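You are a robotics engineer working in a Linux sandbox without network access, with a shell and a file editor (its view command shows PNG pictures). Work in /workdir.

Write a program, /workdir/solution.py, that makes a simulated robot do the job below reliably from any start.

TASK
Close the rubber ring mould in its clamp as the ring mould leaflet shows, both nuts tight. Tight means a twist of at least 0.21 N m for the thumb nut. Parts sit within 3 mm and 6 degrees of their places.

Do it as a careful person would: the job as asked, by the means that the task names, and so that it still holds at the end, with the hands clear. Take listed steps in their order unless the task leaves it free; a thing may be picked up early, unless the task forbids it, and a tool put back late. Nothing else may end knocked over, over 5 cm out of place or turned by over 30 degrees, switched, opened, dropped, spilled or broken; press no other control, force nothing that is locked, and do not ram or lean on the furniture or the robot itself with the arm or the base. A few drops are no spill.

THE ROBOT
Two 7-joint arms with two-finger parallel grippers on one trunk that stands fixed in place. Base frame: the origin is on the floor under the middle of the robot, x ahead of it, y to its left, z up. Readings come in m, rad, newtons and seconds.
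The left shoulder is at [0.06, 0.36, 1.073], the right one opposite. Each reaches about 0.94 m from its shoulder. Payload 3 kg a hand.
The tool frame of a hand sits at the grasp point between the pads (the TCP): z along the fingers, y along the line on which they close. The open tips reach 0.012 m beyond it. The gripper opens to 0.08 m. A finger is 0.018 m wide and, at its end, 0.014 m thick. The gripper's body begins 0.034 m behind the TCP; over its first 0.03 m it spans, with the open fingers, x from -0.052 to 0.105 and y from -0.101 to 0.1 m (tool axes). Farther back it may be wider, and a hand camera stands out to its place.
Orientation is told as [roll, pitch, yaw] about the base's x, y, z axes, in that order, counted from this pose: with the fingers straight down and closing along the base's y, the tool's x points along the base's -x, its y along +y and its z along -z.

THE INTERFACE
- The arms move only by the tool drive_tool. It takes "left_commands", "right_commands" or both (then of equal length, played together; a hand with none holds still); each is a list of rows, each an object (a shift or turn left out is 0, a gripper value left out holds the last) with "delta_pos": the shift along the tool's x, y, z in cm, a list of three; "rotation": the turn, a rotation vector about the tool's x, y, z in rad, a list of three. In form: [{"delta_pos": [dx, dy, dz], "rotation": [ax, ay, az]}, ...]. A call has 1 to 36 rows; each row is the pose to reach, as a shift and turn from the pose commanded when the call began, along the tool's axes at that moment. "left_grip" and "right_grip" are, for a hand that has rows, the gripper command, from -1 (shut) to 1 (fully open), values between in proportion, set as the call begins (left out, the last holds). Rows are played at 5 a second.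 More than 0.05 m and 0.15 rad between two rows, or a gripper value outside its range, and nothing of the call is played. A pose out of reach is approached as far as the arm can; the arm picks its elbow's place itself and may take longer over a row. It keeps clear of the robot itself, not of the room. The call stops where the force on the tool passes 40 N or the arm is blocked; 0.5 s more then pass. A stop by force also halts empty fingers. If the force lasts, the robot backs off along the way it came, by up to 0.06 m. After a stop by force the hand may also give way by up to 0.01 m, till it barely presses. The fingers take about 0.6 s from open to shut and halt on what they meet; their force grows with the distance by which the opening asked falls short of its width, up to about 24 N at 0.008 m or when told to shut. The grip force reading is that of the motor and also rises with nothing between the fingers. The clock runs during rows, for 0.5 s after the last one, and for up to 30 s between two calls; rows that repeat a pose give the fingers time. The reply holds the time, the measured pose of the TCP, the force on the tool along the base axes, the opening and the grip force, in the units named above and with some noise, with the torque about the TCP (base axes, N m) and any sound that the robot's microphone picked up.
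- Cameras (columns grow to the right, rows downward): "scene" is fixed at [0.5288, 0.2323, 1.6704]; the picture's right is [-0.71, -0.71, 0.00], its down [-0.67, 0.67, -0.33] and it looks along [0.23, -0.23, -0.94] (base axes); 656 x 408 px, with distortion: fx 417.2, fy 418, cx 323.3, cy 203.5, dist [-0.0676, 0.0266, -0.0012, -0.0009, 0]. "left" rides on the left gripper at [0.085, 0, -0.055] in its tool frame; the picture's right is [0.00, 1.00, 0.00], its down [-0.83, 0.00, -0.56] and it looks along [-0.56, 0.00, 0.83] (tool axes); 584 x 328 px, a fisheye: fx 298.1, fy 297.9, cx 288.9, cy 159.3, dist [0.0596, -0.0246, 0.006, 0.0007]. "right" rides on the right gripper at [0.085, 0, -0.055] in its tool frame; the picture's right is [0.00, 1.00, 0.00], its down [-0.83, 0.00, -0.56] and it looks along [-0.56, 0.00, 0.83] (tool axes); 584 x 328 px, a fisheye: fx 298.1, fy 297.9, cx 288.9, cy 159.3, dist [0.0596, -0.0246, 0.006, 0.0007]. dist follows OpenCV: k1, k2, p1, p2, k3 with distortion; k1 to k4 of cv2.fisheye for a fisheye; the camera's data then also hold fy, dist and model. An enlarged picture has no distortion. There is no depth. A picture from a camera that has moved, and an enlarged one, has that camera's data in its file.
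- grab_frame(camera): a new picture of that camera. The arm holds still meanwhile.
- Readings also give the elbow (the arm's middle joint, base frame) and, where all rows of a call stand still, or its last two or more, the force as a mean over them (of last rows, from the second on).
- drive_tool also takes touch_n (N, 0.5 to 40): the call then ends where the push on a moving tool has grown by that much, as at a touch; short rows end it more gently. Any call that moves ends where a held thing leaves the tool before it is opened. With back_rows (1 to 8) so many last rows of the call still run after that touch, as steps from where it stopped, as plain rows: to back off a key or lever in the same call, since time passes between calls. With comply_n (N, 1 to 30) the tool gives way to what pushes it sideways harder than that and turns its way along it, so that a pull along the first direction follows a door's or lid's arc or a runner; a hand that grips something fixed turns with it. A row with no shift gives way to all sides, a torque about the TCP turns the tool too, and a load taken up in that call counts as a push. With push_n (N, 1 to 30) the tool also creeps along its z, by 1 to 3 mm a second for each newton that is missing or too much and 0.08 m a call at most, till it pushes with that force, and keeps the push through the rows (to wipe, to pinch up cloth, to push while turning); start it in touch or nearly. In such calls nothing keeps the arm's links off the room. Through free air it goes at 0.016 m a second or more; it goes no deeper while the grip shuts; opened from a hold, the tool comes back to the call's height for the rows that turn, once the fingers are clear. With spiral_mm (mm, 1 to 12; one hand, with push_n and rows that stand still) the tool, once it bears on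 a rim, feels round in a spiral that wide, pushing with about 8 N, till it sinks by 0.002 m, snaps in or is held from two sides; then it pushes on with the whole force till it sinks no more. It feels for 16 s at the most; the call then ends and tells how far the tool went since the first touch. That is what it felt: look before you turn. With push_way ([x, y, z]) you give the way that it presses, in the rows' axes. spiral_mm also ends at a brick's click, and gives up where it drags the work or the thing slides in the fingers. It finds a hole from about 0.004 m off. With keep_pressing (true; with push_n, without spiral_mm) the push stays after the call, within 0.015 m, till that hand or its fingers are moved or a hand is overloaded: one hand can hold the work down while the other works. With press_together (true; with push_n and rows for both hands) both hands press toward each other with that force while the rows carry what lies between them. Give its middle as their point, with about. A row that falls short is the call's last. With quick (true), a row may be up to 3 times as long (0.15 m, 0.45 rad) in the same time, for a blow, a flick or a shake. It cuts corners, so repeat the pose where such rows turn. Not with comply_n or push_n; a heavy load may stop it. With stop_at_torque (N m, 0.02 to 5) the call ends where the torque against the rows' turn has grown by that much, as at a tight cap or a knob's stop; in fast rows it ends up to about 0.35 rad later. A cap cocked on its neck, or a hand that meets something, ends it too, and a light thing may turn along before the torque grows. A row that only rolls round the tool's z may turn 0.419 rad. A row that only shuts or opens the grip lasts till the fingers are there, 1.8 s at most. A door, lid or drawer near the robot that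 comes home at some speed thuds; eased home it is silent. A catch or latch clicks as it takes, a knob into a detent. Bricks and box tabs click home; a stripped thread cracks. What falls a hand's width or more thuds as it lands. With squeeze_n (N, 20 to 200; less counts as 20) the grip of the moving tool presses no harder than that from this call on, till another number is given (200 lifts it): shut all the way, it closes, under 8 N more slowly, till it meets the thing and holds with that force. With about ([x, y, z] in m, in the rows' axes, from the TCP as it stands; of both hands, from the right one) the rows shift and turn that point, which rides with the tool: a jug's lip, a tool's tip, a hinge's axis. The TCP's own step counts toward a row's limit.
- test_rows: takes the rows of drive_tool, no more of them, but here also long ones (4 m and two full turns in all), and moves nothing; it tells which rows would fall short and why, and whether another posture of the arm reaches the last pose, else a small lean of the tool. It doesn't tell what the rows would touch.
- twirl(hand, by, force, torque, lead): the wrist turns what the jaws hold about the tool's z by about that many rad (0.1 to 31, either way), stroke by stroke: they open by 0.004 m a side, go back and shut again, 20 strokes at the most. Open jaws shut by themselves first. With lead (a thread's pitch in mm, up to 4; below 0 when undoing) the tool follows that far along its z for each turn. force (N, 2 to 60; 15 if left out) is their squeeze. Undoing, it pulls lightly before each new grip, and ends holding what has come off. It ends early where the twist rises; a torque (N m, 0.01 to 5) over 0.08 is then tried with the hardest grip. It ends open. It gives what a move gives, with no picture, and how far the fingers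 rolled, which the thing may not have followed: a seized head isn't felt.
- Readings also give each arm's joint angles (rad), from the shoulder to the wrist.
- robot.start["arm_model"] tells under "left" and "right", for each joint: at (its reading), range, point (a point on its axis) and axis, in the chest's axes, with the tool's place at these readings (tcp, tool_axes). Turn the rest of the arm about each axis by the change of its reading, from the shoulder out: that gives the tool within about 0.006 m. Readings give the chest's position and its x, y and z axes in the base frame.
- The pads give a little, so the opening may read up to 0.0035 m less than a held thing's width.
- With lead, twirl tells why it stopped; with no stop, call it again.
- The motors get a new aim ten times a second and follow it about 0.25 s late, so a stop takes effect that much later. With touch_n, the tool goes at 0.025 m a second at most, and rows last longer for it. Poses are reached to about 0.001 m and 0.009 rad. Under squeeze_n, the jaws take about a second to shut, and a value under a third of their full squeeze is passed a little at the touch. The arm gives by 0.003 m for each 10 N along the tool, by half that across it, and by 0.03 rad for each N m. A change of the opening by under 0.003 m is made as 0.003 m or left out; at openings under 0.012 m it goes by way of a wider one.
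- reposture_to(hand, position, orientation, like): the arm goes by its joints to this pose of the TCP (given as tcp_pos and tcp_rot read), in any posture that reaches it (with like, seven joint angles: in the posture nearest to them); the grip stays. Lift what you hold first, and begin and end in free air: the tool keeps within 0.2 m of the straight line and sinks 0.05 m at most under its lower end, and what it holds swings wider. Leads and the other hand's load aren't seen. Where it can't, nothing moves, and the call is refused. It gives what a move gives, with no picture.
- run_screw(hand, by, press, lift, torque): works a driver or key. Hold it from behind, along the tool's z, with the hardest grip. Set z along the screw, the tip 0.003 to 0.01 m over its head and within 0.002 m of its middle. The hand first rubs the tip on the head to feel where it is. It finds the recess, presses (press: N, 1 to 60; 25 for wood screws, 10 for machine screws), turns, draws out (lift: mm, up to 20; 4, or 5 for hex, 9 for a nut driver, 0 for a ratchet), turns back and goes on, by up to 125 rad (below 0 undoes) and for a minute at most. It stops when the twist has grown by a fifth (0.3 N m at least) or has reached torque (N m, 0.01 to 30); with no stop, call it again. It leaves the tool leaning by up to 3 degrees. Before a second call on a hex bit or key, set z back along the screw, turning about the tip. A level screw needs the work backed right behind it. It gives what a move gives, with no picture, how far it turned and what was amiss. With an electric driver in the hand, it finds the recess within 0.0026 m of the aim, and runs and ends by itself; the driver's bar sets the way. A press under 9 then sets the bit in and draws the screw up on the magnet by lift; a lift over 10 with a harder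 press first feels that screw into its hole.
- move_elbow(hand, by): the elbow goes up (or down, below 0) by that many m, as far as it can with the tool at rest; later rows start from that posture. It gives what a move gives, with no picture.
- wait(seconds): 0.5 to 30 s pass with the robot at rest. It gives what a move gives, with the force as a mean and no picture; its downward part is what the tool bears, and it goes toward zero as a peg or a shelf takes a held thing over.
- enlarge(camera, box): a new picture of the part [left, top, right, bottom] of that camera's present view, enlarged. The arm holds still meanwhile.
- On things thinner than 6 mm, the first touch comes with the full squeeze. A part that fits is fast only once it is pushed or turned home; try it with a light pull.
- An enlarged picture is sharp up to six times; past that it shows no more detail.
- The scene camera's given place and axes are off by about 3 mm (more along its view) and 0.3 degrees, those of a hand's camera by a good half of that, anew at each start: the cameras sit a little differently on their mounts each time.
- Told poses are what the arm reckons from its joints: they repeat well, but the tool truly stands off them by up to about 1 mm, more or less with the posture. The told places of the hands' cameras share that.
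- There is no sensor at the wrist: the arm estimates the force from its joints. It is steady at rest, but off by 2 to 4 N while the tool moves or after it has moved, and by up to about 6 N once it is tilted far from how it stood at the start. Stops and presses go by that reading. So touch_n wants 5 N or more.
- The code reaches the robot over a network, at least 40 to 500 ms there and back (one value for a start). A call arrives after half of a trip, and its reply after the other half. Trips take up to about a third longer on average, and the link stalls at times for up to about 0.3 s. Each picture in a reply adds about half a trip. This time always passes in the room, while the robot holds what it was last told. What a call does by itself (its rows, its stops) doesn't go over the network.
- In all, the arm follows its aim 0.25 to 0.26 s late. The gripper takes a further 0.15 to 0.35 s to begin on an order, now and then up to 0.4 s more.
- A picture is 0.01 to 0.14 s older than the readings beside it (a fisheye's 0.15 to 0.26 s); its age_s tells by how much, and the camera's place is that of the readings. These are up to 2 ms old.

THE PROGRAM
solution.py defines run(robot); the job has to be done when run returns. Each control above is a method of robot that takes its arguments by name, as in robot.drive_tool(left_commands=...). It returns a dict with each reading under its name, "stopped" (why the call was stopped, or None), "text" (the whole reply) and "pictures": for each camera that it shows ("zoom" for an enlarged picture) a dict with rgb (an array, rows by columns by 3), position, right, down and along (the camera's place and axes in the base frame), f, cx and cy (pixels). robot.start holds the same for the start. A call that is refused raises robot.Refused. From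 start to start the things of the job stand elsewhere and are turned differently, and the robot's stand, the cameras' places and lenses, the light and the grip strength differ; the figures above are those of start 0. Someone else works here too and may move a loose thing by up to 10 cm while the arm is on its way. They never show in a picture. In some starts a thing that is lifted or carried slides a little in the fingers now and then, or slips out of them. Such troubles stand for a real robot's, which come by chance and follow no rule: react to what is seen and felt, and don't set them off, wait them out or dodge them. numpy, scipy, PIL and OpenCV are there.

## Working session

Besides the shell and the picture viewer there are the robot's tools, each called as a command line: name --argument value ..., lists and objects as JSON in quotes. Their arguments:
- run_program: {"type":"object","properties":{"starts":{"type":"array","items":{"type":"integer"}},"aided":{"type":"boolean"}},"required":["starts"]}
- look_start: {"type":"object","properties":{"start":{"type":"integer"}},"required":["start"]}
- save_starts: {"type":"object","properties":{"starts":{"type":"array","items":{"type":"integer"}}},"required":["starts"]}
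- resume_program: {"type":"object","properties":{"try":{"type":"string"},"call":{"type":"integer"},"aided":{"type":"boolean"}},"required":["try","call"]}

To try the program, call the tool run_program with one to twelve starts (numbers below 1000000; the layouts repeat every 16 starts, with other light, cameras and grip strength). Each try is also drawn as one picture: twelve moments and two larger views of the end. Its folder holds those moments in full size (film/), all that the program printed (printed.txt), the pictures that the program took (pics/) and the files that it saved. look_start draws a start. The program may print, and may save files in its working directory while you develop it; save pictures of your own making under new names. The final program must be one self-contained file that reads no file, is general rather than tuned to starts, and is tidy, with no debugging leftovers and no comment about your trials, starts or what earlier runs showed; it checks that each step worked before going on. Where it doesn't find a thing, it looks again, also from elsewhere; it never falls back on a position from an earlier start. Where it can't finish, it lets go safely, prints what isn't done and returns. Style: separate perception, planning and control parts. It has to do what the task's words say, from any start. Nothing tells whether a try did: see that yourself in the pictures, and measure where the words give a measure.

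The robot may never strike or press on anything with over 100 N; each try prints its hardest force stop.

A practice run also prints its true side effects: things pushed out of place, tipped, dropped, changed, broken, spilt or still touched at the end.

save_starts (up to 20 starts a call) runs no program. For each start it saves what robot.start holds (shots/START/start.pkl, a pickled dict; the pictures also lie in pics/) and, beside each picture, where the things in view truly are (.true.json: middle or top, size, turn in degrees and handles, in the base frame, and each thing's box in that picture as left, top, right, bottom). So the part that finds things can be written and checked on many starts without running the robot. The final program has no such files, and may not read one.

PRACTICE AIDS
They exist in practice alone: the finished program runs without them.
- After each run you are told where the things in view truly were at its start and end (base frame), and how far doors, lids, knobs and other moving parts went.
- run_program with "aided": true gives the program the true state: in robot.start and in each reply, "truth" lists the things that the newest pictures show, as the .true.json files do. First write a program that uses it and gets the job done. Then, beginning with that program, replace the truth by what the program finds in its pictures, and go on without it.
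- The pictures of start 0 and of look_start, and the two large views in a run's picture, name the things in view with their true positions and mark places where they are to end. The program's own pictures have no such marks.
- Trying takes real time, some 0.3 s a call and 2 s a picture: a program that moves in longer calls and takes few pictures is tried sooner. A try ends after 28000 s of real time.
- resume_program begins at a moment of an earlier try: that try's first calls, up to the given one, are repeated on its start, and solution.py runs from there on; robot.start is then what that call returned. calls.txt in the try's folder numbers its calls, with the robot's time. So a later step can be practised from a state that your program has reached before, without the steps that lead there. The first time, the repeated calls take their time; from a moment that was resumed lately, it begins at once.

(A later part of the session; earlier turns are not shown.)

```bash
cd /workdir && ls && wc -l src/*.py && cat src/60_job.py
```

```text
__pycache__
build.sh
bushlog.py
chaos.py
dev_collect.py
dev_hook.py
dev_survey.py
dims.py
dims2.py
dl.py
ed.py
ev.sh
exp.sh
explib.py
fv.py
grid.py
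lg.sh
mont.py
mv.sh
nt.sh
pics
pk.sh
resume.py
runs
shots
solution.py
src
start0
surv.py
sv.py
v
    23 src/00_head.py
   185 src/10_geometry.py
   151 src/20_shapes.py
   247 src/30_fit.py
   200 src/35_find.py
    90 src/36_astray.py
   313 src/38_scene.py
    79 src/45_arm.py
   534 src/47_plan.py
    51 src/48_views.py
   188 src/50_hand.py
   476 src/60_job.py
  2537 total
class Job:
    """Carries the steps out, looking before and checking after each."""

    TROUBLES_ALLOWED, MOVES_ALLOWED = 14, 24
    STAND_OFF, SAFE_HEIGHT = 5 * MM, STUD_TOP + 15 * MM
    SEATED, FULLY_SEATED, NUT_PLAY = 2.8 * MM, 1.2 * MM, 0.7 * MM
    DRAGGING_FORCE, FIRM_PUSH = 18.0, 30.0
    RUNNING_TORQUE, SNUG_TORQUE, LEAST_TORQUE, FULL_TORQUE = 0.08, 0.2, 0.32, 0.45
    REST_POSTURE = (-0.41, -0.5, 0.0, 2.5, 0.0, 1.1, -0.41)
    SIDE_STEPS = ((0, 0), (0.9, 0), (-0.9, 0), (0, 1.3), (0, -1.3), (1.8, 0), (-1.8, 0))

    def __init__(self, robot):
        self.hands = {side: Hand(robot, side) for side in ("right", "left")}
        self.scene = Scene()
        self.planner = Planner(self.scene, {side: hand.reach for side, hand in self.hands.items()})
        self.working_side = self.picked_at = None
        self.calibrated = self.label_known = self.nuts_tight = False

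    def terrain(self):
        return Terrain(self.scene)

    def park(self, hand):
        shoulder = hand.reach.shoulder
        rest = make_pose(shoulder + (0.32, 0.14 * np.sign(shoulder[1]), 0.0), FINGERS_DOWN)
        if hand.is_at(rest, 0.02):
            return
        try:
            self.fly(hand, rest)
        except FellShort:
            hand.rise(rest[2, 3] - hand.pose[2, 3])
        if hand.pose[2, 3] > rest[2, 3] - 0.12:
            hand.straighten(rest, self.REST_POSTURE)
        if not hand.is_at(rest, 0.02):
            raise FellShort(f"the {hand.side} arm does not get out of the way")

    def fly(self, hand, goal):
        if self.scene.clutter is None:
            hand.follow(hand.path_to(goal, 0.042), grip=1.0)
        else:
            hand.travel(goal, self.terrain(), FULL_OPENING)

    def take_hand(self, side):
        for other in self.hands.values():
            if other.side != side:
                self.park(other)
        self.working_side = side
        return self.hands[side]

    # ---- looking ----

    def look_from(self, side, tools, points=None):
        hand, views = self.take_hand(side), []
        for tool in tools:
            self.fly(hand, tool)
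            views.append(hand.look(points))
        return views

    def survey(self):
        """Look the table over with both hands, and again from elsewhere if something is not found."""
        views = []
        for hand in self.hands.values():
            if self.working_side:
                self.park(hand)
        for round_number in range(len(Viewpoints.SURVEY_ROUNDS)):
            for side, hand in self.hands.items():
                views += self.look_from(side, hand.viewpoints.survey(round_number, hand.reach.shoulder[2] + 0.097))
            missing = self.scene.survey(views)
            if not missing:
                return
        if self.scene.clamp in missing:
            raise Lost("the clamp was not found")

    def touch_table(self):
        """Feel how high the table is."""
        side, tool = self.planner.bare_spot()
        hand = self.take_hand(side)
        hand.travel(raised(tool, 24 * MM), self.terrain(), 0.02)
        touched = hand.feel_down(hand.pose, 48 * MM)
        self.scene.set_table(hand.pose[2, 3] - FINGER_TIP)
        hand.rise(HOVER)
        if not touched:
            raise Lost("the table is not as high as it looked")

    def calibrate(self, hand):
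        """Find how the camera sits on the hand from views all round one part."""
        scene, terrain = self.scene, self.terrain()
        rounds = {thing: hand.viewpoints.all_round(thing.position, 0.19, terrain) for thing in (scene.pink, scene.yellow, scene.plate)
                  if thing in scene.loose and thing.stands}
        thing = max(rounds, key=lambda thing: len(rounds[thing]) + 2 * min(hand.reach.slack(thing.pose @ grip_pose(PINK, 0)), 0.15), default=None)
        if thing is None or len(rounds[thing]) < 3:
            return
        hand.mount_error = np.eye(4)
        views = self.look_from(hand.side, rounds[thing], corners_of((thing.shape.solids, thing.pose)))
        others = scene.bodies_near(thing.position, [thing])
        resting = flat_pose(*thing.position[:2], scene.table, yaw_of(thing.pose))
        fits = [fit_mount(views, thing.shape, resting @ flat_pose(yaw=turn), others) for turn in look_alike_turns(thing.shape)]
        error, pose, support = max(fits, key=lambda fit: fit[2])
        if support < CLEAR_SUPPORT or np.linalg.norm(error[:3, 3]) > 7 * MM:
            raise Lost(f"the views of the {thing.name} do not agree")
        hand.mount_error = error
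        thing.pose = flat_pose(*pose[:2, 3], scene.table, yaw_of(pose))

    def calibrate_cameras(self):
        self.touch_table()
        for hand in sorted(self.hands.values(), key=lambda hand: hand.side != self.working_side):
            self.calibrate(hand)
        self.calibrated = True

    def bring_camera(self, target, normal=None):
        """Take the better placed camera to look at the target from the side of the normal; returns its hand, or None."""
        terrain = self.terrain()
        tools = {side: tool for side, hand in self.hands.items() if (tool := hand.viewpoints.facing(target, normal, terrain)) is not None}
        if not tools:
            return None
        side = max(tools, key=lambda side: self.hands[side].reach.slack(tools[side]) + 0.05 * (side == self.working_side))
        hand = self.take_hand(side)
        self.fly(hand, tools[side])
        return hand

    def look_at_stack(self, hand):
        view = hand.look(corners_of(*[(thing.shape.solids, thing.pose) for thing in self.scene.stack]))
        if self.scene.plate in self.scene.mounted and self.scene.update_plate(view):
            raise Lost("the plate has moved on its studs")
        if not self.scene.update_stack(view):
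            raise Lost("the clamp is not where it was")
        return view

    def look_for_brass(self, spot, suspect):
        """Look closely at a spot of the table; returns whether a brass part was found there."""
        hand = self.bring_camera(spot)
        surroundings = corners_of(([block(0.11, 0.11, 0.0, BUSH.height)], flat_pose(*spot[:2], self.scene.table)))
        return hand is not None and self.scene.identify(hand.look(surroundings), spot, suspect)

    def search_for(self, part):
        """Look from all sides at each spot where the part may be; returns whether it was found."""
        for spot in self.scene.likely_spots(part):
            terrain = self.terrain()
            rounds = {side: hand.viewpoints.all_round(spot, 0.24, terrain) for side, hand in self.hands.items()}
            side = max(rounds, key=lambda side: len(rounds[side]) - np.linalg.norm(spot - self.hands[side].reach.shoulder))
            if len(rounds[side]) > 1 and self.scene.find_astray(part, self.look_from(side, rounds[side]), spot):
                return True
        return False

    def look_closer(self):
        """Look where the survey cannot tell: in the place of the next part, at toppled brass, and for parts gone astray."""
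        scene = self.scene
        thing, place = next((step for step in assembly_steps(scene) if step[0] not in scene.mounted), (None, None))
        if thing and self.label_known and (hand := self.bring_camera(place.pose[:3, 3])):
            sighted = thing.pose
            if not scene.find_in_place(thing, place, self.look_at_stack(hand), self.SEATED):
                thing.pose = sighted
        for spot in next((scene.leads[part.shape] for part in scene.missing if part.shape.is_round), ()):
            for suspect in [part for part in scene.missing if part.shape.is_round][:1]:
                self.look_for_brass(spot, suspect)
        for part in scene.loose:
            if part.pose is None or part.lost_at is not None:
                self.search_for(part)

    def read_label(self):
        """Turn the clamp's frame so that the sprue comes to lie at the side with the label."""
        clamp, shares = self.scene.clamp, {}
        for side in (-1, 1):
            plain = any(share is not None and abs(share - 0.5) > 0.42 for share in shares.values())
            if not plain and (hand := self.bring_camera(transform(clamp.pose, (0, side * 0.03, 6 * MM)), side * clamp.pose[:3, 1])):
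                shares[side] = self.scene.label_share(self.look_at_stack(hand), side)
        if all(share is None for share in shares.values()):
            raise Lost("neither long side of the clamp could be seen")
        front, back = (0.55 if shares.get(side) is None else shares[side] for side in (-1, 1))
        if back > front:
            clamp.pose = clamp.pose @ flat_pose(yaw=np.pi)
        self.label_known = True

    def look_before_touching(self, hand, thing, tool, opening):
        """Hover over the tool pose and find the thing again; returns the tool pose to suit."""
        before, margin = thing.pose, 13 * MM if thing.shape.is_round else 4 * MM
        hand.travel(raised(tool, HOVER + (0.035 if thing is self.scene.clamp else 0.0)), self.terrain(), opening)
        if thing is self.scene.clamp:
            self.look_at_stack(hand)
        elif not self.scene.update_loose(thing, hand.look(corners_of((thing.shape.padded(margin), before)))):
            raise Lost(f"the {thing.name} is not where it was")
        if thing.pose is None or not is_near(thing.pose, before, 10 * MM, 0.3):
            raise Outdated(f"the {thing.name} lies otherwise than was planned for")
        return thing.pose @ inverse(before) @ tool

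    # ---- handling ----

    def come_down(self, hand, thing, tool):
        """Lower the fingers beside the thing, feeling for anything in the way."""
        height = max(thing.shape.height - (TIP_HEIGHTS[thing.shape] if thing.stands else 0.0), 6 * MM) + self.STAND_OFF
        way = unit(tool[2, 1] * tool[:3, 1] - UP)
        if hand.feel_down(shifted(tool, -height * way), height, way=way) and hand.pose[2, 3] - tool[2, 3] > 2 * MM:
            raise Lost(f"the fingers came down on something at the {thing.name}")

    def drag(self, drag):
        hand, thing = self.take_hand(drag.side), drag.thing
        self.come_down(hand, thing, self.look_before_touching(hand, thing, drag.start, drag.opening))
        hand.feel_down(hand.pose, np.linalg.norm(drag.shift) + FINGER_GAP, self.DRAGGING_FORCE, way=unit(drag.shift))
        hand.follow([shifted(hand.pose, -FINGER_GAP * unit(drag.shift))])
        hand.rise(HOVER)
        thing.pose = shifted(thing.pose, drag.shift)
        self.find_again(thing, lean_of(thing.pose) < 0.05)

    def pick(self, hand, move):
        thing = move.thing
        self.come_down(hand, thing, self.look_before_touching(hand, thing, thing.pose @ move.grip, opening_for(move.shape)))
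        load_pose = inverse(move.grip)
        load_pose[[0, 2], 3] = (inverse(hand.pose) @ thing.pose)[[0, 2], 3]
        hand.grip(move.shape, load_pose)
        self.scene.held, self.picked_at = thing, hand.pose

    def over(self, hand, place, height):
        """The tool's pose at which its load is so high above the place."""
        return raised(place.pose, height) @ inverse(hand.load_pose)

    def measure_load(self, hand, place):
        """Measure in one picture how the load sits in the fingers and where its place is."""
        solids = hand.load.padded(4 * MM)
        view = hand.look(corners_of((solids, hand.pose @ hand.load_pose), (solids, place.pose)))
        if not hand.refit_load(view, self.scene.bodies_near(place.pose[:3, 3])):
            raise Trouble(f"the {hand.load.name} has shifted in the fingers")
        if place.host and self.scene.mounted:
            self.scene.update_stack(view, IN_STACK, 2 * MM)

    def line_up(self, hand, place):
        """Bring the load above where it enters its place, with a look at the clamp on the way."""
        hand.rise(15 * MM)
        if place.host:
            terrain = self.terrain()
            hand.travel(hand.viewpoints.of_stack(self.scene, self.over(hand, place, 0.0), terrain, hand.skin, hand.blockers), terrain)
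            self.look_at_stack(hand)
        hand.travel(self.over(hand, place, place.entry + 15 * MM), self.terrain())
        if place.host or not hand.load.is_round:
            self.measure_load(hand, place)

    def gap_left(self, hand, place):
        return hand.load.gap_under(hand.pose @ hand.load_pose, place.pose)

    def is_home(self, hand, place):
        self.measure_load(hand, place)
        return self.gap_left(hand, place) < max(self.SEATED, place.loose_fit, place.push_fit)

    def pressed_home(self, hand, place, force, **options):
        hand.press(force, **options)
        return self.is_home(hand, place)

    def push_home(self, hand, place):
        """Lower the load into its place; where it catches, feel round for the way in or try a little to the side."""
        height = place.entry + self.STAND_OFF
        for shift in self.SIDE_STEPS:
            aside = replace(place, offset=place.offset @ flat_pose(*np.multiply(shift, MM)))
            hand.feel_down(self.over(hand, aside, height), height + (-1 * MM if place.loose_fit else 4 * MM))
            if place.host is None or (place.loose_fit and self.is_home(hand, place)) or self.pressed_home(hand, place, 12.0):
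                return
            if not hand.load.soft and self.pressed_home(hand, place, 14.0, spiral_mm=3):
                return
            if self.gap_left(hand, place) < place.entry - 1.2 * MM and self.pressed_home(hand, place, 22.0, wiggle=hand.load.soft):
                return
            hand.rise(height + 6 * MM - self.gap_left(hand, place))
        raise Trouble(f"the {hand.load.name} does not go home")

    def press_from_above(self, move, axes):
        """Push a part that stands in its seat fully home with the shut fingertips, drawing its top upright."""
        hand, place = self.take_hand(move.side), move.place
        top, wanted = (transform(pose, UP * move.shape.height) for pose in (move.thing.pose, place.pose))
        tool = pressing_pose(axes, (*top[:2], wanted[2]))
        hand.travel(raised(tool, HOVER), self.terrain(), 0.0)
        hand.feel_down(raised(tool, place.push_fit + 3 * MM), place.push_fit + 16 * MM, self.FIRM_PUSH, 1 * MM)
        hand.press(self.FIRM_PUSH, wiggle=True, shift=(wanted - top) * (1, 1, 0))
        hand.rise(HOVER)

    def seat_firmly(self, move):
        axes = self.hands[move.side].pose[:3, :3]
        for tolerance in (self.FULLY_SEATED, self.FULLY_SEATED, self.SEATED):
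            if move.thing not in self.scene.mounted:
                self.press_from_above(move, axes)
                self.check_in_place(move, tolerance)

    def level_plate(self):
        """Push the plate, which has wedged on its studs, back down."""
        scene, (side, tool) = self.scene, self.planner.plate_push()
        hand, height = self.take_hand(side), PLATE.gap_under(scene.plate.pose, scene.plate_seat) + self.STAND_OFF
        hand.travel(raised(tool, HOVER), self.terrain(), 0.0)
        hand.feel_down(raised(tool, height), height - 1 * MM, self.DRAGGING_FORCE, 1.5 * MM)
        hand.rise(HOVER)
        self.planner.note_failure(side, [tool])
        scene.plate.pose, self.nuts_tight = scene.plate_seat, False
        self.look_at_stack(hand)

    def let_go(self, hand, move, pose):
        hand.open_to(opening_for(move.shape))
        self.scene.put(move.thing, pose)
        self.scene.held = None
        hand.rise(HOVER)

    def slide(self, move):
        """Slide the clamp along the table; it may lag behind the fingers, so all is looked over afterwards."""
        hand, clamp = self.take_hand(move.side), move.thing
        self.pick(hand, move)
        grip, hand.load = inverse(clamp.pose) @ hand.pose, None
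        try:
            hand.follow([pose @ grip for pose in sweep(clamp.pose, move.place.pose)])
        finally:
            self.let_go(hand, move, levelled(hand.pose @ inverse(grip)))
        self.take_stock()

    def carry_out(self, move):
        hand, thing, place, was_level = self.take_hand(move.side), move.thing, move.place, lean_of(move.thing.pose) < 0.05
        self.pick(hand, move)
        self.line_up(hand, place)
        self.push_home(hand, place)
        self.let_go(hand, move, place.pose)
        if place.push_fit:
            self.seat_firmly(move)
        elif place.host:
            self.check_in_place(move, self.SEATED)
        else:
            self.find_again(thing, was_level)

    def find_again(self, thing, was_level):
        """Look for a thing that was left on the table, if it may have rolled or settled."""
        found = self.look_for_brass(thing.position, thing) if thing.shape.is_round else was_level
        if not (found or self.search_for(thing)):
            raise Lost(f"the {thing.name} is not where it was left")

    def check_in_place(self, move, tolerance):
        """Make sure that a part has stayed in its place, if need be from a second viewpoint."""
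        hand, thing, place = self.hands[move.side], move.thing, move.place
        if not self.scene.find_in_place(thing, place, self.look_at_stack(hand), tolerance):
            hand = self.bring_camera(place.pose[:3, 3]) or hand
            if not self.scene.find_in_place(thing, place, self.look_at_stack(hand), tolerance):
                raise Lost(f"the {thing.name} has not stayed in its place")

    # ---- the nuts ----

    def look_at_nut(self, nut):
        """Hover over a nut on its stud and measure it; returns the hand that is to turn it."""
        side, tool = self.planner.nut_grip(nut, self.working_side)
        hand = self.take_hand(side)
        hand.travel(raised(tool, HOVER), self.terrain(), NUT.width + 4 * FINGER_GAP)
        if not self.scene.update_nut(nut, self.look_at_stack(hand)):
            self.scene.mounted.remove(nut)
            raise Lost("a nut is not on its stud")
        return hand

    def turn_nut(self, hand, nut, travel, torque):
        """Turn the nut down by the travel at the most; returns whether the twist rose to the torque."""
        yaw = yaw_of(nut.pose) + np.pi / 12
        yaw += np.round(wrapped(yaw_of(hand.pose @ make_pose(axes=FINGERS_DOWN)) - yaw) / NUT.period) * NUT.period
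        self.come_down(hand, nut, flat_pose(*nut.position) @ grip_pose(NUT, yaw))
        height = hand.pose[2, 3]
        rose = hand.twirl(2 * np.pi * travel / THREAD_PITCH, torque)
        nut.pose = raised(nut.pose, min(max(hand.pose[2, 3] - height, -self.scene.play_under(nut)), 0.0))
        hand.rise(HOVER)
        return rose

    def run_down(self, nut):
        """Run the nut down to just above the plate, which it would tip if it bore on it alone; returns the hand over it."""
        for _ in range(4):
            hand = self.look_at_nut(nut)
            if self.scene.play_under(nut) < 2 * self.NUT_PLAY:
                return hand
            self.turn_nut(hand, nut, self.scene.play_under(nut) - self.NUT_PLAY, self.RUNNING_TORQUE)
        raise Trouble("a nut does not run down")

    def tighten(self, nut, torque):
        """Turn the nut until its twist reaches the torque or, where the fingers slip first, one that is still ample."""
        for asked in (torque, *[self.LEAST_TORQUE] * 3):
            hand = self.look_at_nut(nut)
            if self.turn_nut(hand, nut, max(self.scene.play_under(nut), 0.0) + self.NUT_PLAY, min(asked, torque)):
                return
        raise Trouble("a nut does not come tight")

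    def fasten(self):
        """Run both nuts down, then tighten them by turns so that the plate stays level."""
        first, second = self.scene.nuts
        self.run_down(second)
        hand = self.run_down(first)
        self.turn_nut(hand, first, self.scene.play_under(first) + 0.2 * MM, self.RUNNING_TORQUE)
        self.tighten(second, self.SNUG_TORQUE)
        for nut in (first, second) * 2:
            self.tighten(nut, self.FULL_TORQUE)
        self.look_at_nut(first)
        if max(map(self.scene.play_under, self.scene.nuts)) > self.NUT_PLAY:
            raise Trouble("a nut has jammed above the plate")
        self.nuts_tight = True

    # ---- the whole job ----

    def rise_clear(self, hand):
        hand.rise(max(self.scene.table + self.SAFE_HEIGHT + FINGER_TIP - hand.pose[2, 3], 0.0) + (30 * MM if hand.load else 5 * MM))

    def put_back(self, hand):
        """Take the load back to where it was picked up, high enough to pass over anything."""
        self.rise_clear(hand)
        hand.travel(raised(self.picked_at, HOVER + 25 * MM), self.terrain())
        hand.feel_down(hand.pose, HOVER + 35 * MM)

    def get_clear(self, put_back=True):
        """Put down what is held, and lift the open hands above all things."""
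        for hand in self.hands.values():
            if hand.load and put_back:
                self.put_back(hand)
            if hand.load or (self.scene.table and hand.pose[2, 3] < self.scene.table + self.SAFE_HEIGHT + FINGER_TIP):
                hand.open_to(min(hand.opening + 2 * FINGER_GAP, FULL_OPENING))
                self.rise_clear(hand)
        self.scene.held = None

    def take_stock(self):
        self.get_clear()
        self.survey()
        if not self.calibrated:
            self.calibrate_cameras()
        self.look_closer()

    def make_move(self, move):
        tools = move.tools
        try:
            (self.drag if isinstance(move, Drag) else self.slide if move.slides else self.carry_out)(move)
        except Outdated as change:
            print(f"Planning anew: {change}.")
        except Trouble:
            self.planner.note_failure(move.side, tools)
            move.thing.lost_at = self.hands[move.side].pose[:3, 3]
            raise

    def assemble(self):
        for _ in range(self.MOVES_ALLOWED):
            if self.scene.plate_is_wedged:
                self.level_plate()
            if all(nut in self.scene.mounted for nut in self.scene.nuts) and not self.nuts_tight:
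                self.fasten()
            if not self.left_to_do():
                return
            move = self.planner.clamp_move()
            if move is None and not self.label_known:
                self.read_label()
            self.make_move(move or self.planner.next_move())

    def withdraw(self):
        """Leave the table with empty hands."""
        for _ in range(3):
            with self.surviving():
                self.get_clear()
                for hand in self.hands.values():
                    self.park(hand)
                return
        for hand in self.hands.values():
            if hand.load:
                with self.surviving():
                    hand.feel_down(hand.pose, hand.pose[2, 3] - self.scene.table)
                    self.get_clear(put_back=False)

    @contextmanager
    def surviving(self):
        """Whatever goes wrong inside is reported, and the program goes on so as to get the hands clear."""
        try:
            yield
        except Exception as trouble:
            print(f"Set back: {trouble}.")

    def left_to_do(self):
        steps = [f"the {part.name} is not in its place" for part in self.scene.parts if part not in self.scene.mounted]
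        return steps + ([] if self.nuts_tight else ["the nuts are not tight"])

    def run(self):
        for _ in range(self.TROUBLES_ALLOWED):
            if self.left_to_do():
                with self.surviving():
                    self.take_stock()
                    self.assemble()
        self.withdraw()
        print(f"Not done: {'; '.join(self.left_to_do())}." if self.left_to_do() else "The mould is closed and both nuts are tight.")


def run(robot):
    Job(robot).run()
```

```bash
cd /workdir && cat src/50_hand.py src/38_scene.py
```

```text
# ======================================================================================
# Control
# ======================================================================================

class Lost(Trouble):
    """Something is not where it was thought to be."""


class Outdated(Trouble):
    """A plan no longer suits what is seen."""


class FellShort(Trouble):
    """An arm could not take a pose."""


def camera_pose(picture):
    axes = Rotation.from_matrix(np.array([picture["right"], picture["down"], picture["along"]]).T).as_matrix()
    return make_pose(picture["position"], axes)


def grip_command(opening):
    return 2 * opening / FULL_OPENING - 1


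class Hand:
    """One arm with its gripper and its camera."""

    ROWS_PER_CALL, REST_ROWS = 34, 2
    TOUCH, LIGHT_SQUEEZE, HARD_SQUEEZE = 7.0, 15.0, 60.0

    def __init__(self, robot, side):
        self.robot, self.side, self.reading = robot, side, robot.start
        self.reach = Reach(robot.start["arm_model"][side], np.array(robot.start["chest position"]))
        self.lens = robot.start["pictures"][side]
        self.camera_on_tool = inverse(self.pose) @ camera_pose(self.lens)
        self.viewpoints = Viewpoints(self.reach, self.camera_on_tool)
        self.mount_error = np.eye(4)
        self.load, self.load_pose = None, None

    def read(self, name):
        return np.array(self.reading[f"{self.side}_{name}"])

    @property
    def pose(self):
        return make_pose(self.read("tcp_pos"), Rotation.from_euler("xyz", self.read("tcp_rot")).as_matrix() @ FINGERS_DOWN)

    @property
    def opening(self):
        return float(self.read("gripper_width"))

    @property
    def roll(self):
        return self.reach.roll_of_joint(self.read("joint angles")[6])

    @property
    def blockers(self):
        """The hand's solids and its load's, with their poses in the tool's frame."""
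        return [(hand_solids(self.opening), np.eye(4))] + ([(self.load.solids, self.load_pose)] if self.load else [])

    @property
    def skin(self):
        load = [transform(self.load_pose, solid.skin(8 * MM)) for solid in self.load.solids] if self.load else []
        return np.concatenate([hand_skin(round(self.opening, 3))] + load)

    def holds(self, shape):
        return -4.5 * MM < self.opening - shape.width < 2.5 * MM

    def path_to(self, goal, step):
        return self.reach.path(self.pose, self.roll, goal, step)

    def play(self, poses, grip=None, **options):
        """One call through the poses, which count from the measured pose; returns why it was stopped, or None."""
        steps = [inverse(self.pose) @ pose for pose in poses]
        rows = [{"delta_pos": (100 * step[:3, 3]).tolist(), "rotation": rotation_vector(step).tolist()} for step in steps]
        if grip is not None:
            options[f"{self.side}_grip"] = grip
        self.reading = self.robot.drive_tool(**{f"{self.side}_commands": rows}, **options)
        if self.load and not self.holds(self.load):
            self.load = None
            raise Lost("the part slipped out of the fingers")
        return self.reading["stopped"]

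    def follow(self, poses, grip=None):
        """Go through the poses in free air and come to rest on the last."""
        for first in range(0, len(poses), self.ROWS_PER_CALL):
            stretch = poses[first:first + self.ROWS_PER_CALL]
            for _ in range(3):
                if self.play(stretch + [stretch[-1]] * self.REST_ROWS, grip):
                    raise Lost(f"the {self.side} hand met something on its way")
                if self.is_at(stretch[-1], 3 * MM):
                    break
                stretch = self.path_to(stretch[-1], 0.03)[:self.ROWS_PER_CALL]
            if not self.is_at(stretch[-1], 5 * MM):
                raise FellShort(f"the {self.side} arm fell short of a pose")

    def is_at(self, pose, tolerance):
        return is_near(self.pose, pose, tolerance, 11 * tolerance)

    def straighten(self, goal, posture):
        """Go by the joints to an upright pose if the arm is not there yet or its elbow has wandered round."""
        if abs(self.read("joint angles")[2]) > 0.25 or not self.is_at(goal, 0.02):
            with suppress(self.robot.Refused):
                self.reading = self.robot.reposture_to(hand=self.side, position=goal[:3, 3].tolist(), orientation=[0.0, 0.0, 0.0], like=list(posture))

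    def travel(self, goal, terrain, opening=None):
        skin = self.skin if opening is None else np.concatenate([self.skin, hand_skin(opening)])
        poses = route(self.reach, terrain, self.pose, self.roll, goal, skin, 0.03 if self.load else 0.042)
        self.follow(poses, None if opening is None else grip_command(opening))

    def rise(self, height):
        """Go straight up by the height, or as far as the arm can."""
        with suppress(FellShort):
            self.follow(self.path_to(raised(self.pose, height), 0.015))

    def feel_down(self, start, depth, force=TOUCH, step=3 * MM, way=-UP):
        """Go to a pose nearby, and down from it by the depth until the force is felt; returns whether it was."""
        for _ in range(3):
            if not self.is_at(start, 1.2 * MM):
                self.follow(self.path_to(start, 0.015))
        count = int(np.clip(np.ceil(depth / step), 1, self.ROWS_PER_CALL))
        return bool(self.play([shifted(start, way * depth * (row + 1) / count) for row in range(count)], touch_n=force))

    def press(self, force, wiggle=False, shift=(0, 0, 0), **options):
        """Press straight down where the tool stands, if asked shifting it and working it a little to and fro."""
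        steps = np.diag([1 * MM, 1 * MM, 0, 0, 0, 0.025])[[5, 0, 1]] if wiggle else []
        middle = shifted(self.pose, shift)
        poses = [nudged(middle, sign * step) for step in steps for sign in (1, 1, -1, -1)]
        self.play(poses + [middle] * 5, push_n=force, push_way=(-UP @ self.pose[:3, :3]).tolist(), **options)

    def move_fingers(self, opening):
        """Drive the fingers to the opening, and once more if a jolt has halted them."""
        if self.play([self.pose], grip_command(opening)):
            self.play([self.pose], grip_command(opening))

    def open_to(self, opening):
        """Open the fingers; a round load is first left to steady itself between them."""
        load, self.load = self.load, None
        if load and load.is_round:
            self.play([self.pose] * 12, grip_command(load.width + 2.2 * MM))
        self.move_fingers(opening)

    def grip(self, shape, load_pose):
        self.move_fingers(0.0)
        if not self.holds(shape):
            raise Lost(f"the fingers did not close on the {shape.name}")
        self.load, self.load_pose = shape.squeezed_to(self.opening), load_pose

    def twirl(self, angle, torque):
        """Turn a nut clockwise by the angle; returns whether the twist rose to the torque first."""
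        squeeze = self.HARD_SQUEEZE if torque > 0.1 else self.LIGHT_SQUEEZE
        while angle > 0.15:
            self.reading = self.robot.twirl(hand=self.side, by=min(angle, 31.0), force=squeeze, torque=torque, lead=THREAD_PITCH / MM)
            reason = self.reading["stopped"]
            if reason and "twist" in reason:
                return True
            if reason or self.reading["fingers rolled"] < 0.1:
                raise Trouble(f"a nut could not be turned ({reason})")
            angle -= self.reading["fingers rolled"]
        return False

    def look(self, points=None):
        """An undistorted picture that takes in the points, or as much as the lens does."""
        size = np.array(self.lens["rgb"].shape[1::-1])
        middle, half = size / 2, size[1] / 2
        if points is not None:
            local = transform(inverse(self.pose @ self.camera_on_tool), points)
            off_axis = np.arctan2(np.linalg.norm(local[:, :2], axis=1), local[:, 2])
            pixels = (self.lens["cx"], self.lens["cy"]) + self.lens["f"] * off_axis[:, None] * unit(local[:, :2])
            low, high = np.clip(pixels.min(0), 0, size), np.clip(pixels.max(0), 0, size)
            middle, half = (low + high) / 2, np.clip((high - low).max() / 2 + 14, size[0] / 12, half)
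        corner = np.rint(np.clip(middle - half, 0, size - 2 * int(half))).astype(int)
        box = [*corner.tolist(), *(corner + 2 * int(half)).tolist()]
        picture = self.robot.enlarge(camera=self.side, box=box)["pictures"]["zoom"]
        return View(picture, camera_pose(picture) @ self.mount_error, [(solids, self.pose @ pose) for solids, pose in self.blockers])

    def refit_load(self, view, others):
        """Measure how the load sits in the fingers, unless it is hidden; returns False if it is not there."""
        bare = copy.copy(view)
        bare.blockers = view.blockers[:1]
        if share_shown(bare, self.load, self.pose @ self.load_pose, others) < 0.12:
            return True
        pose, support = fit_held(bare, self.load, self.pose @ self.load_pose, self.pose[:3, :3], others)
        if support > FAIR_SUPPORT:
            self.load_pose = inverse(self.pose) @ pose
        return support > FAIR_SUPPORT


@dataclass(eq=False)
class Thing:
    """A thing on the table; lost_at is where the hand was when a move of it last went wrong."""

    shape: Shape
    pose: np.ndarray = None
    lost_at: np.ndarray = None

    @property
    def name(self):
        return self.shape.name

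    @property
    def position(self):
        return self.pose[:3, 3]

    @property
    def middle(self):
        return transform(self.pose, UP * self.shape.height / 2)

    @property
    def stands(self):
        return self.pose is not None and is_upright(self.pose)

    @property
    def lies(self):
        return abs(self.pose[2, 2]) < 0.5

    @property
    def heading(self):
        return heading_of(self.pose[:3, 2]) if self.lies else yaw_of(self.pose)

    def gap_to(self, point):
        """How far the point lies outside the thing, as seen from above."""
        hull = cv2.convexHull((corners_of((self.shape.solids, self.pose))[:, :2] / MM).astype(np.float32))
        return -MM * cv2.pointPolygonTest(hull, tuple(map(float, point[:2] / MM)), True)


def nearest_equivalent(shape, pose, former):
    """Of the poses that look the same, the one that is turned least from the former."""
    if former is None or shape.is_round:
        return pose
    turn = yaw_of(inverse(pose) @ former)
    return pose @ flat_pose(yaw=turn - wrapped(turn, shape.period))


def explains(things, shape, spot, margin):
    """Whether one of the things lies at the spot and has the shape's colour."""
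    return any(thing.shape.colour == shape.colour and thing.gap_to(spot) < margin for thing in things)


def best_assignment(things, found):
    """For each thing a sighting of its shape or None, no two at one place, with the greatest merit in all."""
    def merit(choice):
        chosen = [sighting for sighting in choice if sighting]
        if any(np.linalg.norm(a[2][:2, 3] - b[2][:2, 3]) < 0.45 * (a[1].width + b[1].width)
               for a, b in itertools.combinations(chosen, 2)):
            return -1.0
        return sum(sighting[0] for sighting in chosen)

    options = [[None] + [sighting for sighting in found if sighting[1] is thing.shape] for thing in things]
    return max(itertools.product(*options), key=merit)


class Scene:
    """What is known of the table and of the things on it."""

    LOW_CLUTTER, TALL_CLUTTER, CLUTTER_SLOPE = 24 * MM, 0.28, 2.8
    PLAIN_MERIT, SEARCH_REACH, PLATE_PLAY = 0.58, 0.1, 2.6 * MM

    def __init__(self):
        self.clamp, self.yellow, self.stout, self.slim, self.pink, self.plate, self.bush = map(
            Thing, (CLAMP, YELLOW, STOUT, SLIM, PINK, PLATE, BUSH))
        self.nuts = [Thing(NUT), Thing(NUT)]
        self.parts = [self.yellow, self.stout, self.slim, self.pink, self.plate, *self.nuts, self.bush]
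        self.mounted, self.held = [], None
        self.table = self.clutter = self.bare = None
        self.leads = {}

    @property
    def stack(self):
        return [self.clamp] + self.mounted

    @property
    def loose(self):
        return [part for part in self.parts if part not in self.mounted and part is not self.held]

    @property
    def missing(self):
        return [part for part in self.loose if part.pose is None]

    @property
    def plate_seat(self):
        """The pose of the mounted plate when it is right down."""
        return flat_pose(*self.plate.middle[:2], self.clamp.position[2] + PLATE_TOP - PLATE_HEIGHT, yaw_of(self.plate.pose))

    @property
    def plate_is_wedged(self):
        return self.plate in self.mounted and self.plate.position[2] - self.plate_seat[2, 3] > self.PLATE_PLAY

    def known(self, without=()):
        absent = [*without, *self.carried_with(self.held)]
        return [thing for thing in [self.clamp] + self.parts if thing.pose is not None and thing not in absent]

    def bodies(self, without=()):
        return [(thing.shape.solids, thing.pose) for thing in self.known(without)]

    def bodies_near(self, point, without=()):
        return [body for body in self.bodies(without) if np.linalg.norm(body[1][:2, 3] - point[:2]) < 0.2]

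    def stack_shape(self):
        back = inverse(self.clamp.pose) if self.mounted else None
        return replace(CLAMP, riders=tuple((part.shape, back @ part.pose) for part in self.mounted))

    def move_stack(self, pose):
        for part in self.mounted:
            part.pose = pose @ inverse(self.clamp.pose) @ part.pose
        self.clamp.pose = pose

    def carried_with(self, thing):
        return self.stack if thing is self.clamp else [thing]

    def put(self, thing, pose):
        if thing is self.clamp:
            self.move_stack(pose)
        thing.pose = pose

    @contextmanager
    def supposing(self):
        """Undo, on leaving, whatever was moved or mounted meanwhile."""
        poses, mounted = {thing: thing.pose for thing in [self.clamp] + self.parts}, list(self.mounted)
        yield
        self.mounted = mounted
        for thing, pose in poses.items():
            thing.pose = pose

    def set_table(self, z):
        for thing in [self.clamp] + self.parts:
            if thing.pose is not None:
                thing.pose = raised(thing.pose, z - self.table)
        self.table = z

    def measure_table(self, views):
        self.table = table_height(views)
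        heights = [fit_pose(views, shape, max(found, key=lambda sighting: sighting[0])[2], ANY_HEIGHT, reach=4 * MM)[0][2, 3]
                   for shape in (YELLOW, PINK, PLATE) if (found := sightings(views, shape, self.table, True))]
        self.table = float(np.median(heights)) if heights else self.table

    def find_stack(self, views):
        """Find the clamp, with all that is mounted in it, wherever it stands in the views."""
        shape = self.stack_shape()
        shape.period = 2 * np.pi if self.mounted else np.pi
        found = [sighting for colours in (["steel"], ["steel", "gold", "pink", "black"])
                 for sighting in sightings(views, shape, self.table, True, colours=colours)]
        if found:
            self.move_stack(nearest_equivalent(CLAMP, max(found, key=lambda sighting: sighting[0])[2], self.clamp.pose))
        return bool(found)

    def survey(self, views):
        """Find all things anew; returns those that the views do not show."""
        if self.table is None:
            self.measure_table(views)
        bare = np.fmax.reduce([view.from_above(view.colours["table"], self.table) for view in views]) > 0.5
        top = table_top(bare)
        open_ground = top & ~wide_parts(~bare)
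        placed = list(self.stack) if self.find_stack(views) else []
        missing = [] if placed else [self.clamp]
        for group in ([PLATE], [YELLOW], [PINK], [NUT], [STOUT, SLIM, BUSH]):
            things = [thing for thing in self.loose if thing.shape in group]
            others = [(thing.shape.solids, thing.pose) for thing in placed]
            found = [sighting for shape in {thing.shape for thing in things}
                     for sighting in sightings(views, shape, self.table, open_ground | (shape.width > NUT.width), others)
                     if (shape.is_round or sighting[0] > self.PLAIN_MERIT) and not explains(placed, shape, sighting[2][:3, 3], 3 * MM)]
            for thing, sighting in zip(things, best_assignment(things, found)):
                thing.pose = sighting[2] if sighting else None
                (placed if sighting else missing).append(thing)
        self.map_clutter(views, top)
        for shape in {part.shape for part in self.loose} if missing else ():
            spots = (brass_spots(views, self.table, open_ground) if shape.is_round else
                     [pose[:3, 3] for pose, _ in outline_matches(views, shape, self.table, open_ground, [shape.colour])])
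            self.leads[shape] = [spot for spot in spots if not explains(placed, shape, spot, 6 * MM)]
        return missing

    def map_clutter(self, views, top):
        """Heights for all else on the table: small things count as low, wide ones as leaning sheets."""
        layers = [view.from_above(np.where(view.shadow_of(self.bodies(), 5 * MM) & ~view.colours["table"], np.nan,
                                           ~view.colours["table"]), self.table) for view in views]
        seen = np.isfinite(np.fmax.reduce([view.from_above(view.unblocked, self.table) for view in views]))
        strange = ndimage.binary_opening((np.fmin.reduce(layers) > 0.5) | ~seen, iterations=2)
        strange_on_top = ndimage.binary_opening(strange & top, iterations=3)
        sheets = Grid.depth_inside(~wide_parts(strange_on_top)) < 0.03
        slope = np.minimum(self.CLUTTER_SLOPE * Grid.depth_inside(strange), self.TALL_CLUTTER)
        self.clutter = (strange_on_top * np.maximum(self.LOW_CLUTTER, slope * sheets)).astype(np.float32)
        self.bare = top & ~strange

    def identify(self, view, spot, suspect):
        """Find which brass part is near the spot and how it lies; the suspect takes that part's former pose."""
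        others = self.bodies_near(spot, [suspect])
        fits = [] if suspect.pose is None else [(suspect, fit_resting([view], suspect.shape, suspect.pose, ON_TABLE, others))]
        fits += [(thing, fit) for thing in self.loose if thing.shape.is_round
                 for fit in close_sightings(view, thing.shape, np.append(spot[:2], self.table), others)]
        merits = [((thing, pose), support * (1 if brass_top_agrees([view], thing.shape, pose) else 0.6))
                  for thing, (pose, support) in fits if share_shown(view, thing.shape, pose, others) > 0.25]
        if not merits or (best := likeliest(merits))[1] < CLEAR_SUPPORT:
            return False
        thing, pose = best[0]
        suspect.pose = thing.pose
        self.pick_out(thing, pose)
        return True

    def pick_out(self, thing, pose):
        """What passed for clutter turns out to be the thing."""
        thing.pose = pose
        Grid.paint(self.clutter, corners_of((thing.shape.padded(8 * MM), pose)), 0.0)

    def likely_spots(self, thing):
        """Where to look for a part that has gone astray, the likeliest spot first and none twice."""
        sighted = None if thing.pose is None else thing.position
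        spots = []
        for spot in (sighted, thing.lost_at, self.clamp.position, *self.leads.get(thing.shape, [])[:3]):
            if spot is not None and all(np.linalg.norm(spot[:2] - other[:2]) > 0.4 * self.SEARCH_REACH for other in spots):
                spots.append(np.append(spot[:2], self.table + self.LOW_CLUTTER))
        return spots

    def find_astray(self, thing, views, spot):
        """Look around the spot for a part that may lean on something or lie on it; returns whether it was found."""
        extent = np.array([self.SEARCH_REACH, self.SEARCH_REACH, 0.0])
        seeds = np.append(spot[:2], self.table) + np.random.default_rng(0).uniform(-extent, extent + UP * 0.085, (60000, 3))
        seeds = seeds[np.argsort(np.linalg.norm(seeds - spot, axis=1))]
        seeds = seeds[self.clutter[Grid.cells(seeds)] < 2 * self.LOW_CLUTTER]
        things = [other for other in self.known([thing]) if np.linalg.norm(other.position - spot) < 0.3]
        pose, support = fit_any_pose(views, thing.shape, things, seeds, self.table)
        if support > PLAIN_SUPPORT:
            self.pick_out(thing, pose)
        return support > PLAIN_SUPPORT

    def update_loose(self, thing, view):
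        """Fit a loose thing close to where it was; returns whether the view could be made sense of."""
        others = self.bodies_near(thing.position, [thing])
        pose, support = fit = fit_any_way_round(view, thing.shape, thing.pose, others)
        if thing.shape.is_round and (support <= FULL_SUPPORT or not brass_top_agrees([view], thing.shape, pose)):
            return self.identify(view, thing.position, thing)
        pose, support = level_or_cocked(view, thing.shape, fit, others)
        if support > CLEAR_SUPPORT:
            thing.pose = nearest_equivalent(thing.shape, pose, thing.pose)
        return support > CLEAR_SUPPORT

    def find_in_place(self, thing, place, view, tolerance):
        """Look for a part in or just above its place, and count it as mounted if it sits home; returns whether it is there."""
        thing.pose, others = place.pose, self.bodies_near(place.pose[:3, 3], [thing])
        if thing.shape is NUT:
            found = seated = self.update_nut(thing, view)
        else:
            fits = [fit_resting([view], thing.shape, raised(place.pose, gap), IN_SEAT, others, 2 * MM)
                    for gap in np.arange(0, place.entry + 1 * MM, 2.5 * MM)]
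            pose, support = level_or_cocked(view, thing.shape, likeliest(fits), others)
            gap = thing.shape.gap_under(pose, place.pose)
            found, seated = support > PLAIN_SUPPORT, gap < max(tolerance, place.loose_fit)
            thing.pose = place.pose if gap < tolerance else pose
        if found and seated:
            self.mounted.append(thing)
        return found

    def update_stack(self, view, leeway=ON_TABLE, reach=4 * MM):
        """Fit the clamp and what is mounted close to where they were; returns whether the view bears them out."""
        others = self.bodies_near(self.clamp.position, self.stack)
        pose, support = fit_pose([view], self.stack_shape(), self.clamp.pose, leeway, others, levelled(self.clamp.pose), reach)
        if support < FAIR_SUPPORT:
            return False
        self.move_stack(pose)
        for thing in self.stack:
            others = self.bodies_near(thing.position, [thing])
            level = thing.shape is not NUT and not (thing is self.plate and self.plate_is_wedged)
            if self.mounted and level and share_shown(view, thing.shape, thing.pose, others) > 0.25:
                pose, support = fit_resting([view], thing.shape, levelled(thing.pose), IN_STACK, others, 1.5 * MM)
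                thing.pose = pose if support > FAIR_SUPPORT else thing.pose
        return True

    def update_plate(self, view):
        """Until the nuts hold it the plate may ride up and wedge on its studs; returns whether it has risen or sunk."""
        plate, seat, others = self.plate, self.plate_seat, self.bodies_near(self.plate.position, [self.plate])
        if fit_resting([view], PLATE, plate.pose, ON_TABLE, others)[1] > PLAIN_SUPPORT:
            return False
        guesses = [seat @ make_pose(UP * (front + back) / 2, rotation(np.array([0.0, (back - front) / np.ptp(STUDS), 0.0])))
                   for front, back in itertools.product(np.arange(0, 25, 4) * MM, repeat=2)]
        pose, support = max((fit_resting([view], PLATE, guess, COCKED, others) for guess in guesses), key=lambda fit: fit[1])
        moved = support > FULL_SUPPORT and abs(pose[2, 3] - plate.position[2]) > self.PLATE_PLAY
        if moved:
            plate.pose = pose
        return moved

    def update_nut(self, nut, view):
        """Find how high a nut stands on its stud; returns whether the view bears it out."""
        stud = min((transform(self.clamp.pose, (*stud, 0.0)) for stud in STUDS), key=lambda foot: np.linalg.norm(foot - nut.position))
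        others = self.bodies_near(nut.position, [nut])
        fits = [fit_pose([view], NUT, flat_pose(*stud + UP * height, yaw), ON_STUD, others)
                for height in np.linspace(PLATE_TOP, THREAD_START, 4) for yaw in look_alike_turns(NUT)]
        pose, support = max(fits, key=lambda fit: fit[1])
        if support > FAIR_SUPPORT:
            nut.pose = pose
        return support > FAIR_SUPPORT

    def play_under(self, nut):
        """The gap between a nut and the plate."""
        return nut.position[2] - self.plate.position[2] - PLATE_HEIGHT

    def label_share(self, view, side):
        """How much of one long side of the clamp shows paper, where bare steel mirrors the table; None if hidden."""
        points = transform(self.clamp.pose, [(x * MM, side * 45.3 * MM, z * MM) for x in range(-40, 41, 2) for z in (4, 5.5, 7)])
        points = points[view.clear_of(points, self.bodies_near(self.clamp.position, [self.clamp]))]
        if len(points) < 50:
            return None
        return 1 - float(view.sample(view.project(points), view.colours["table"].astype(np.float32)).mean())
```

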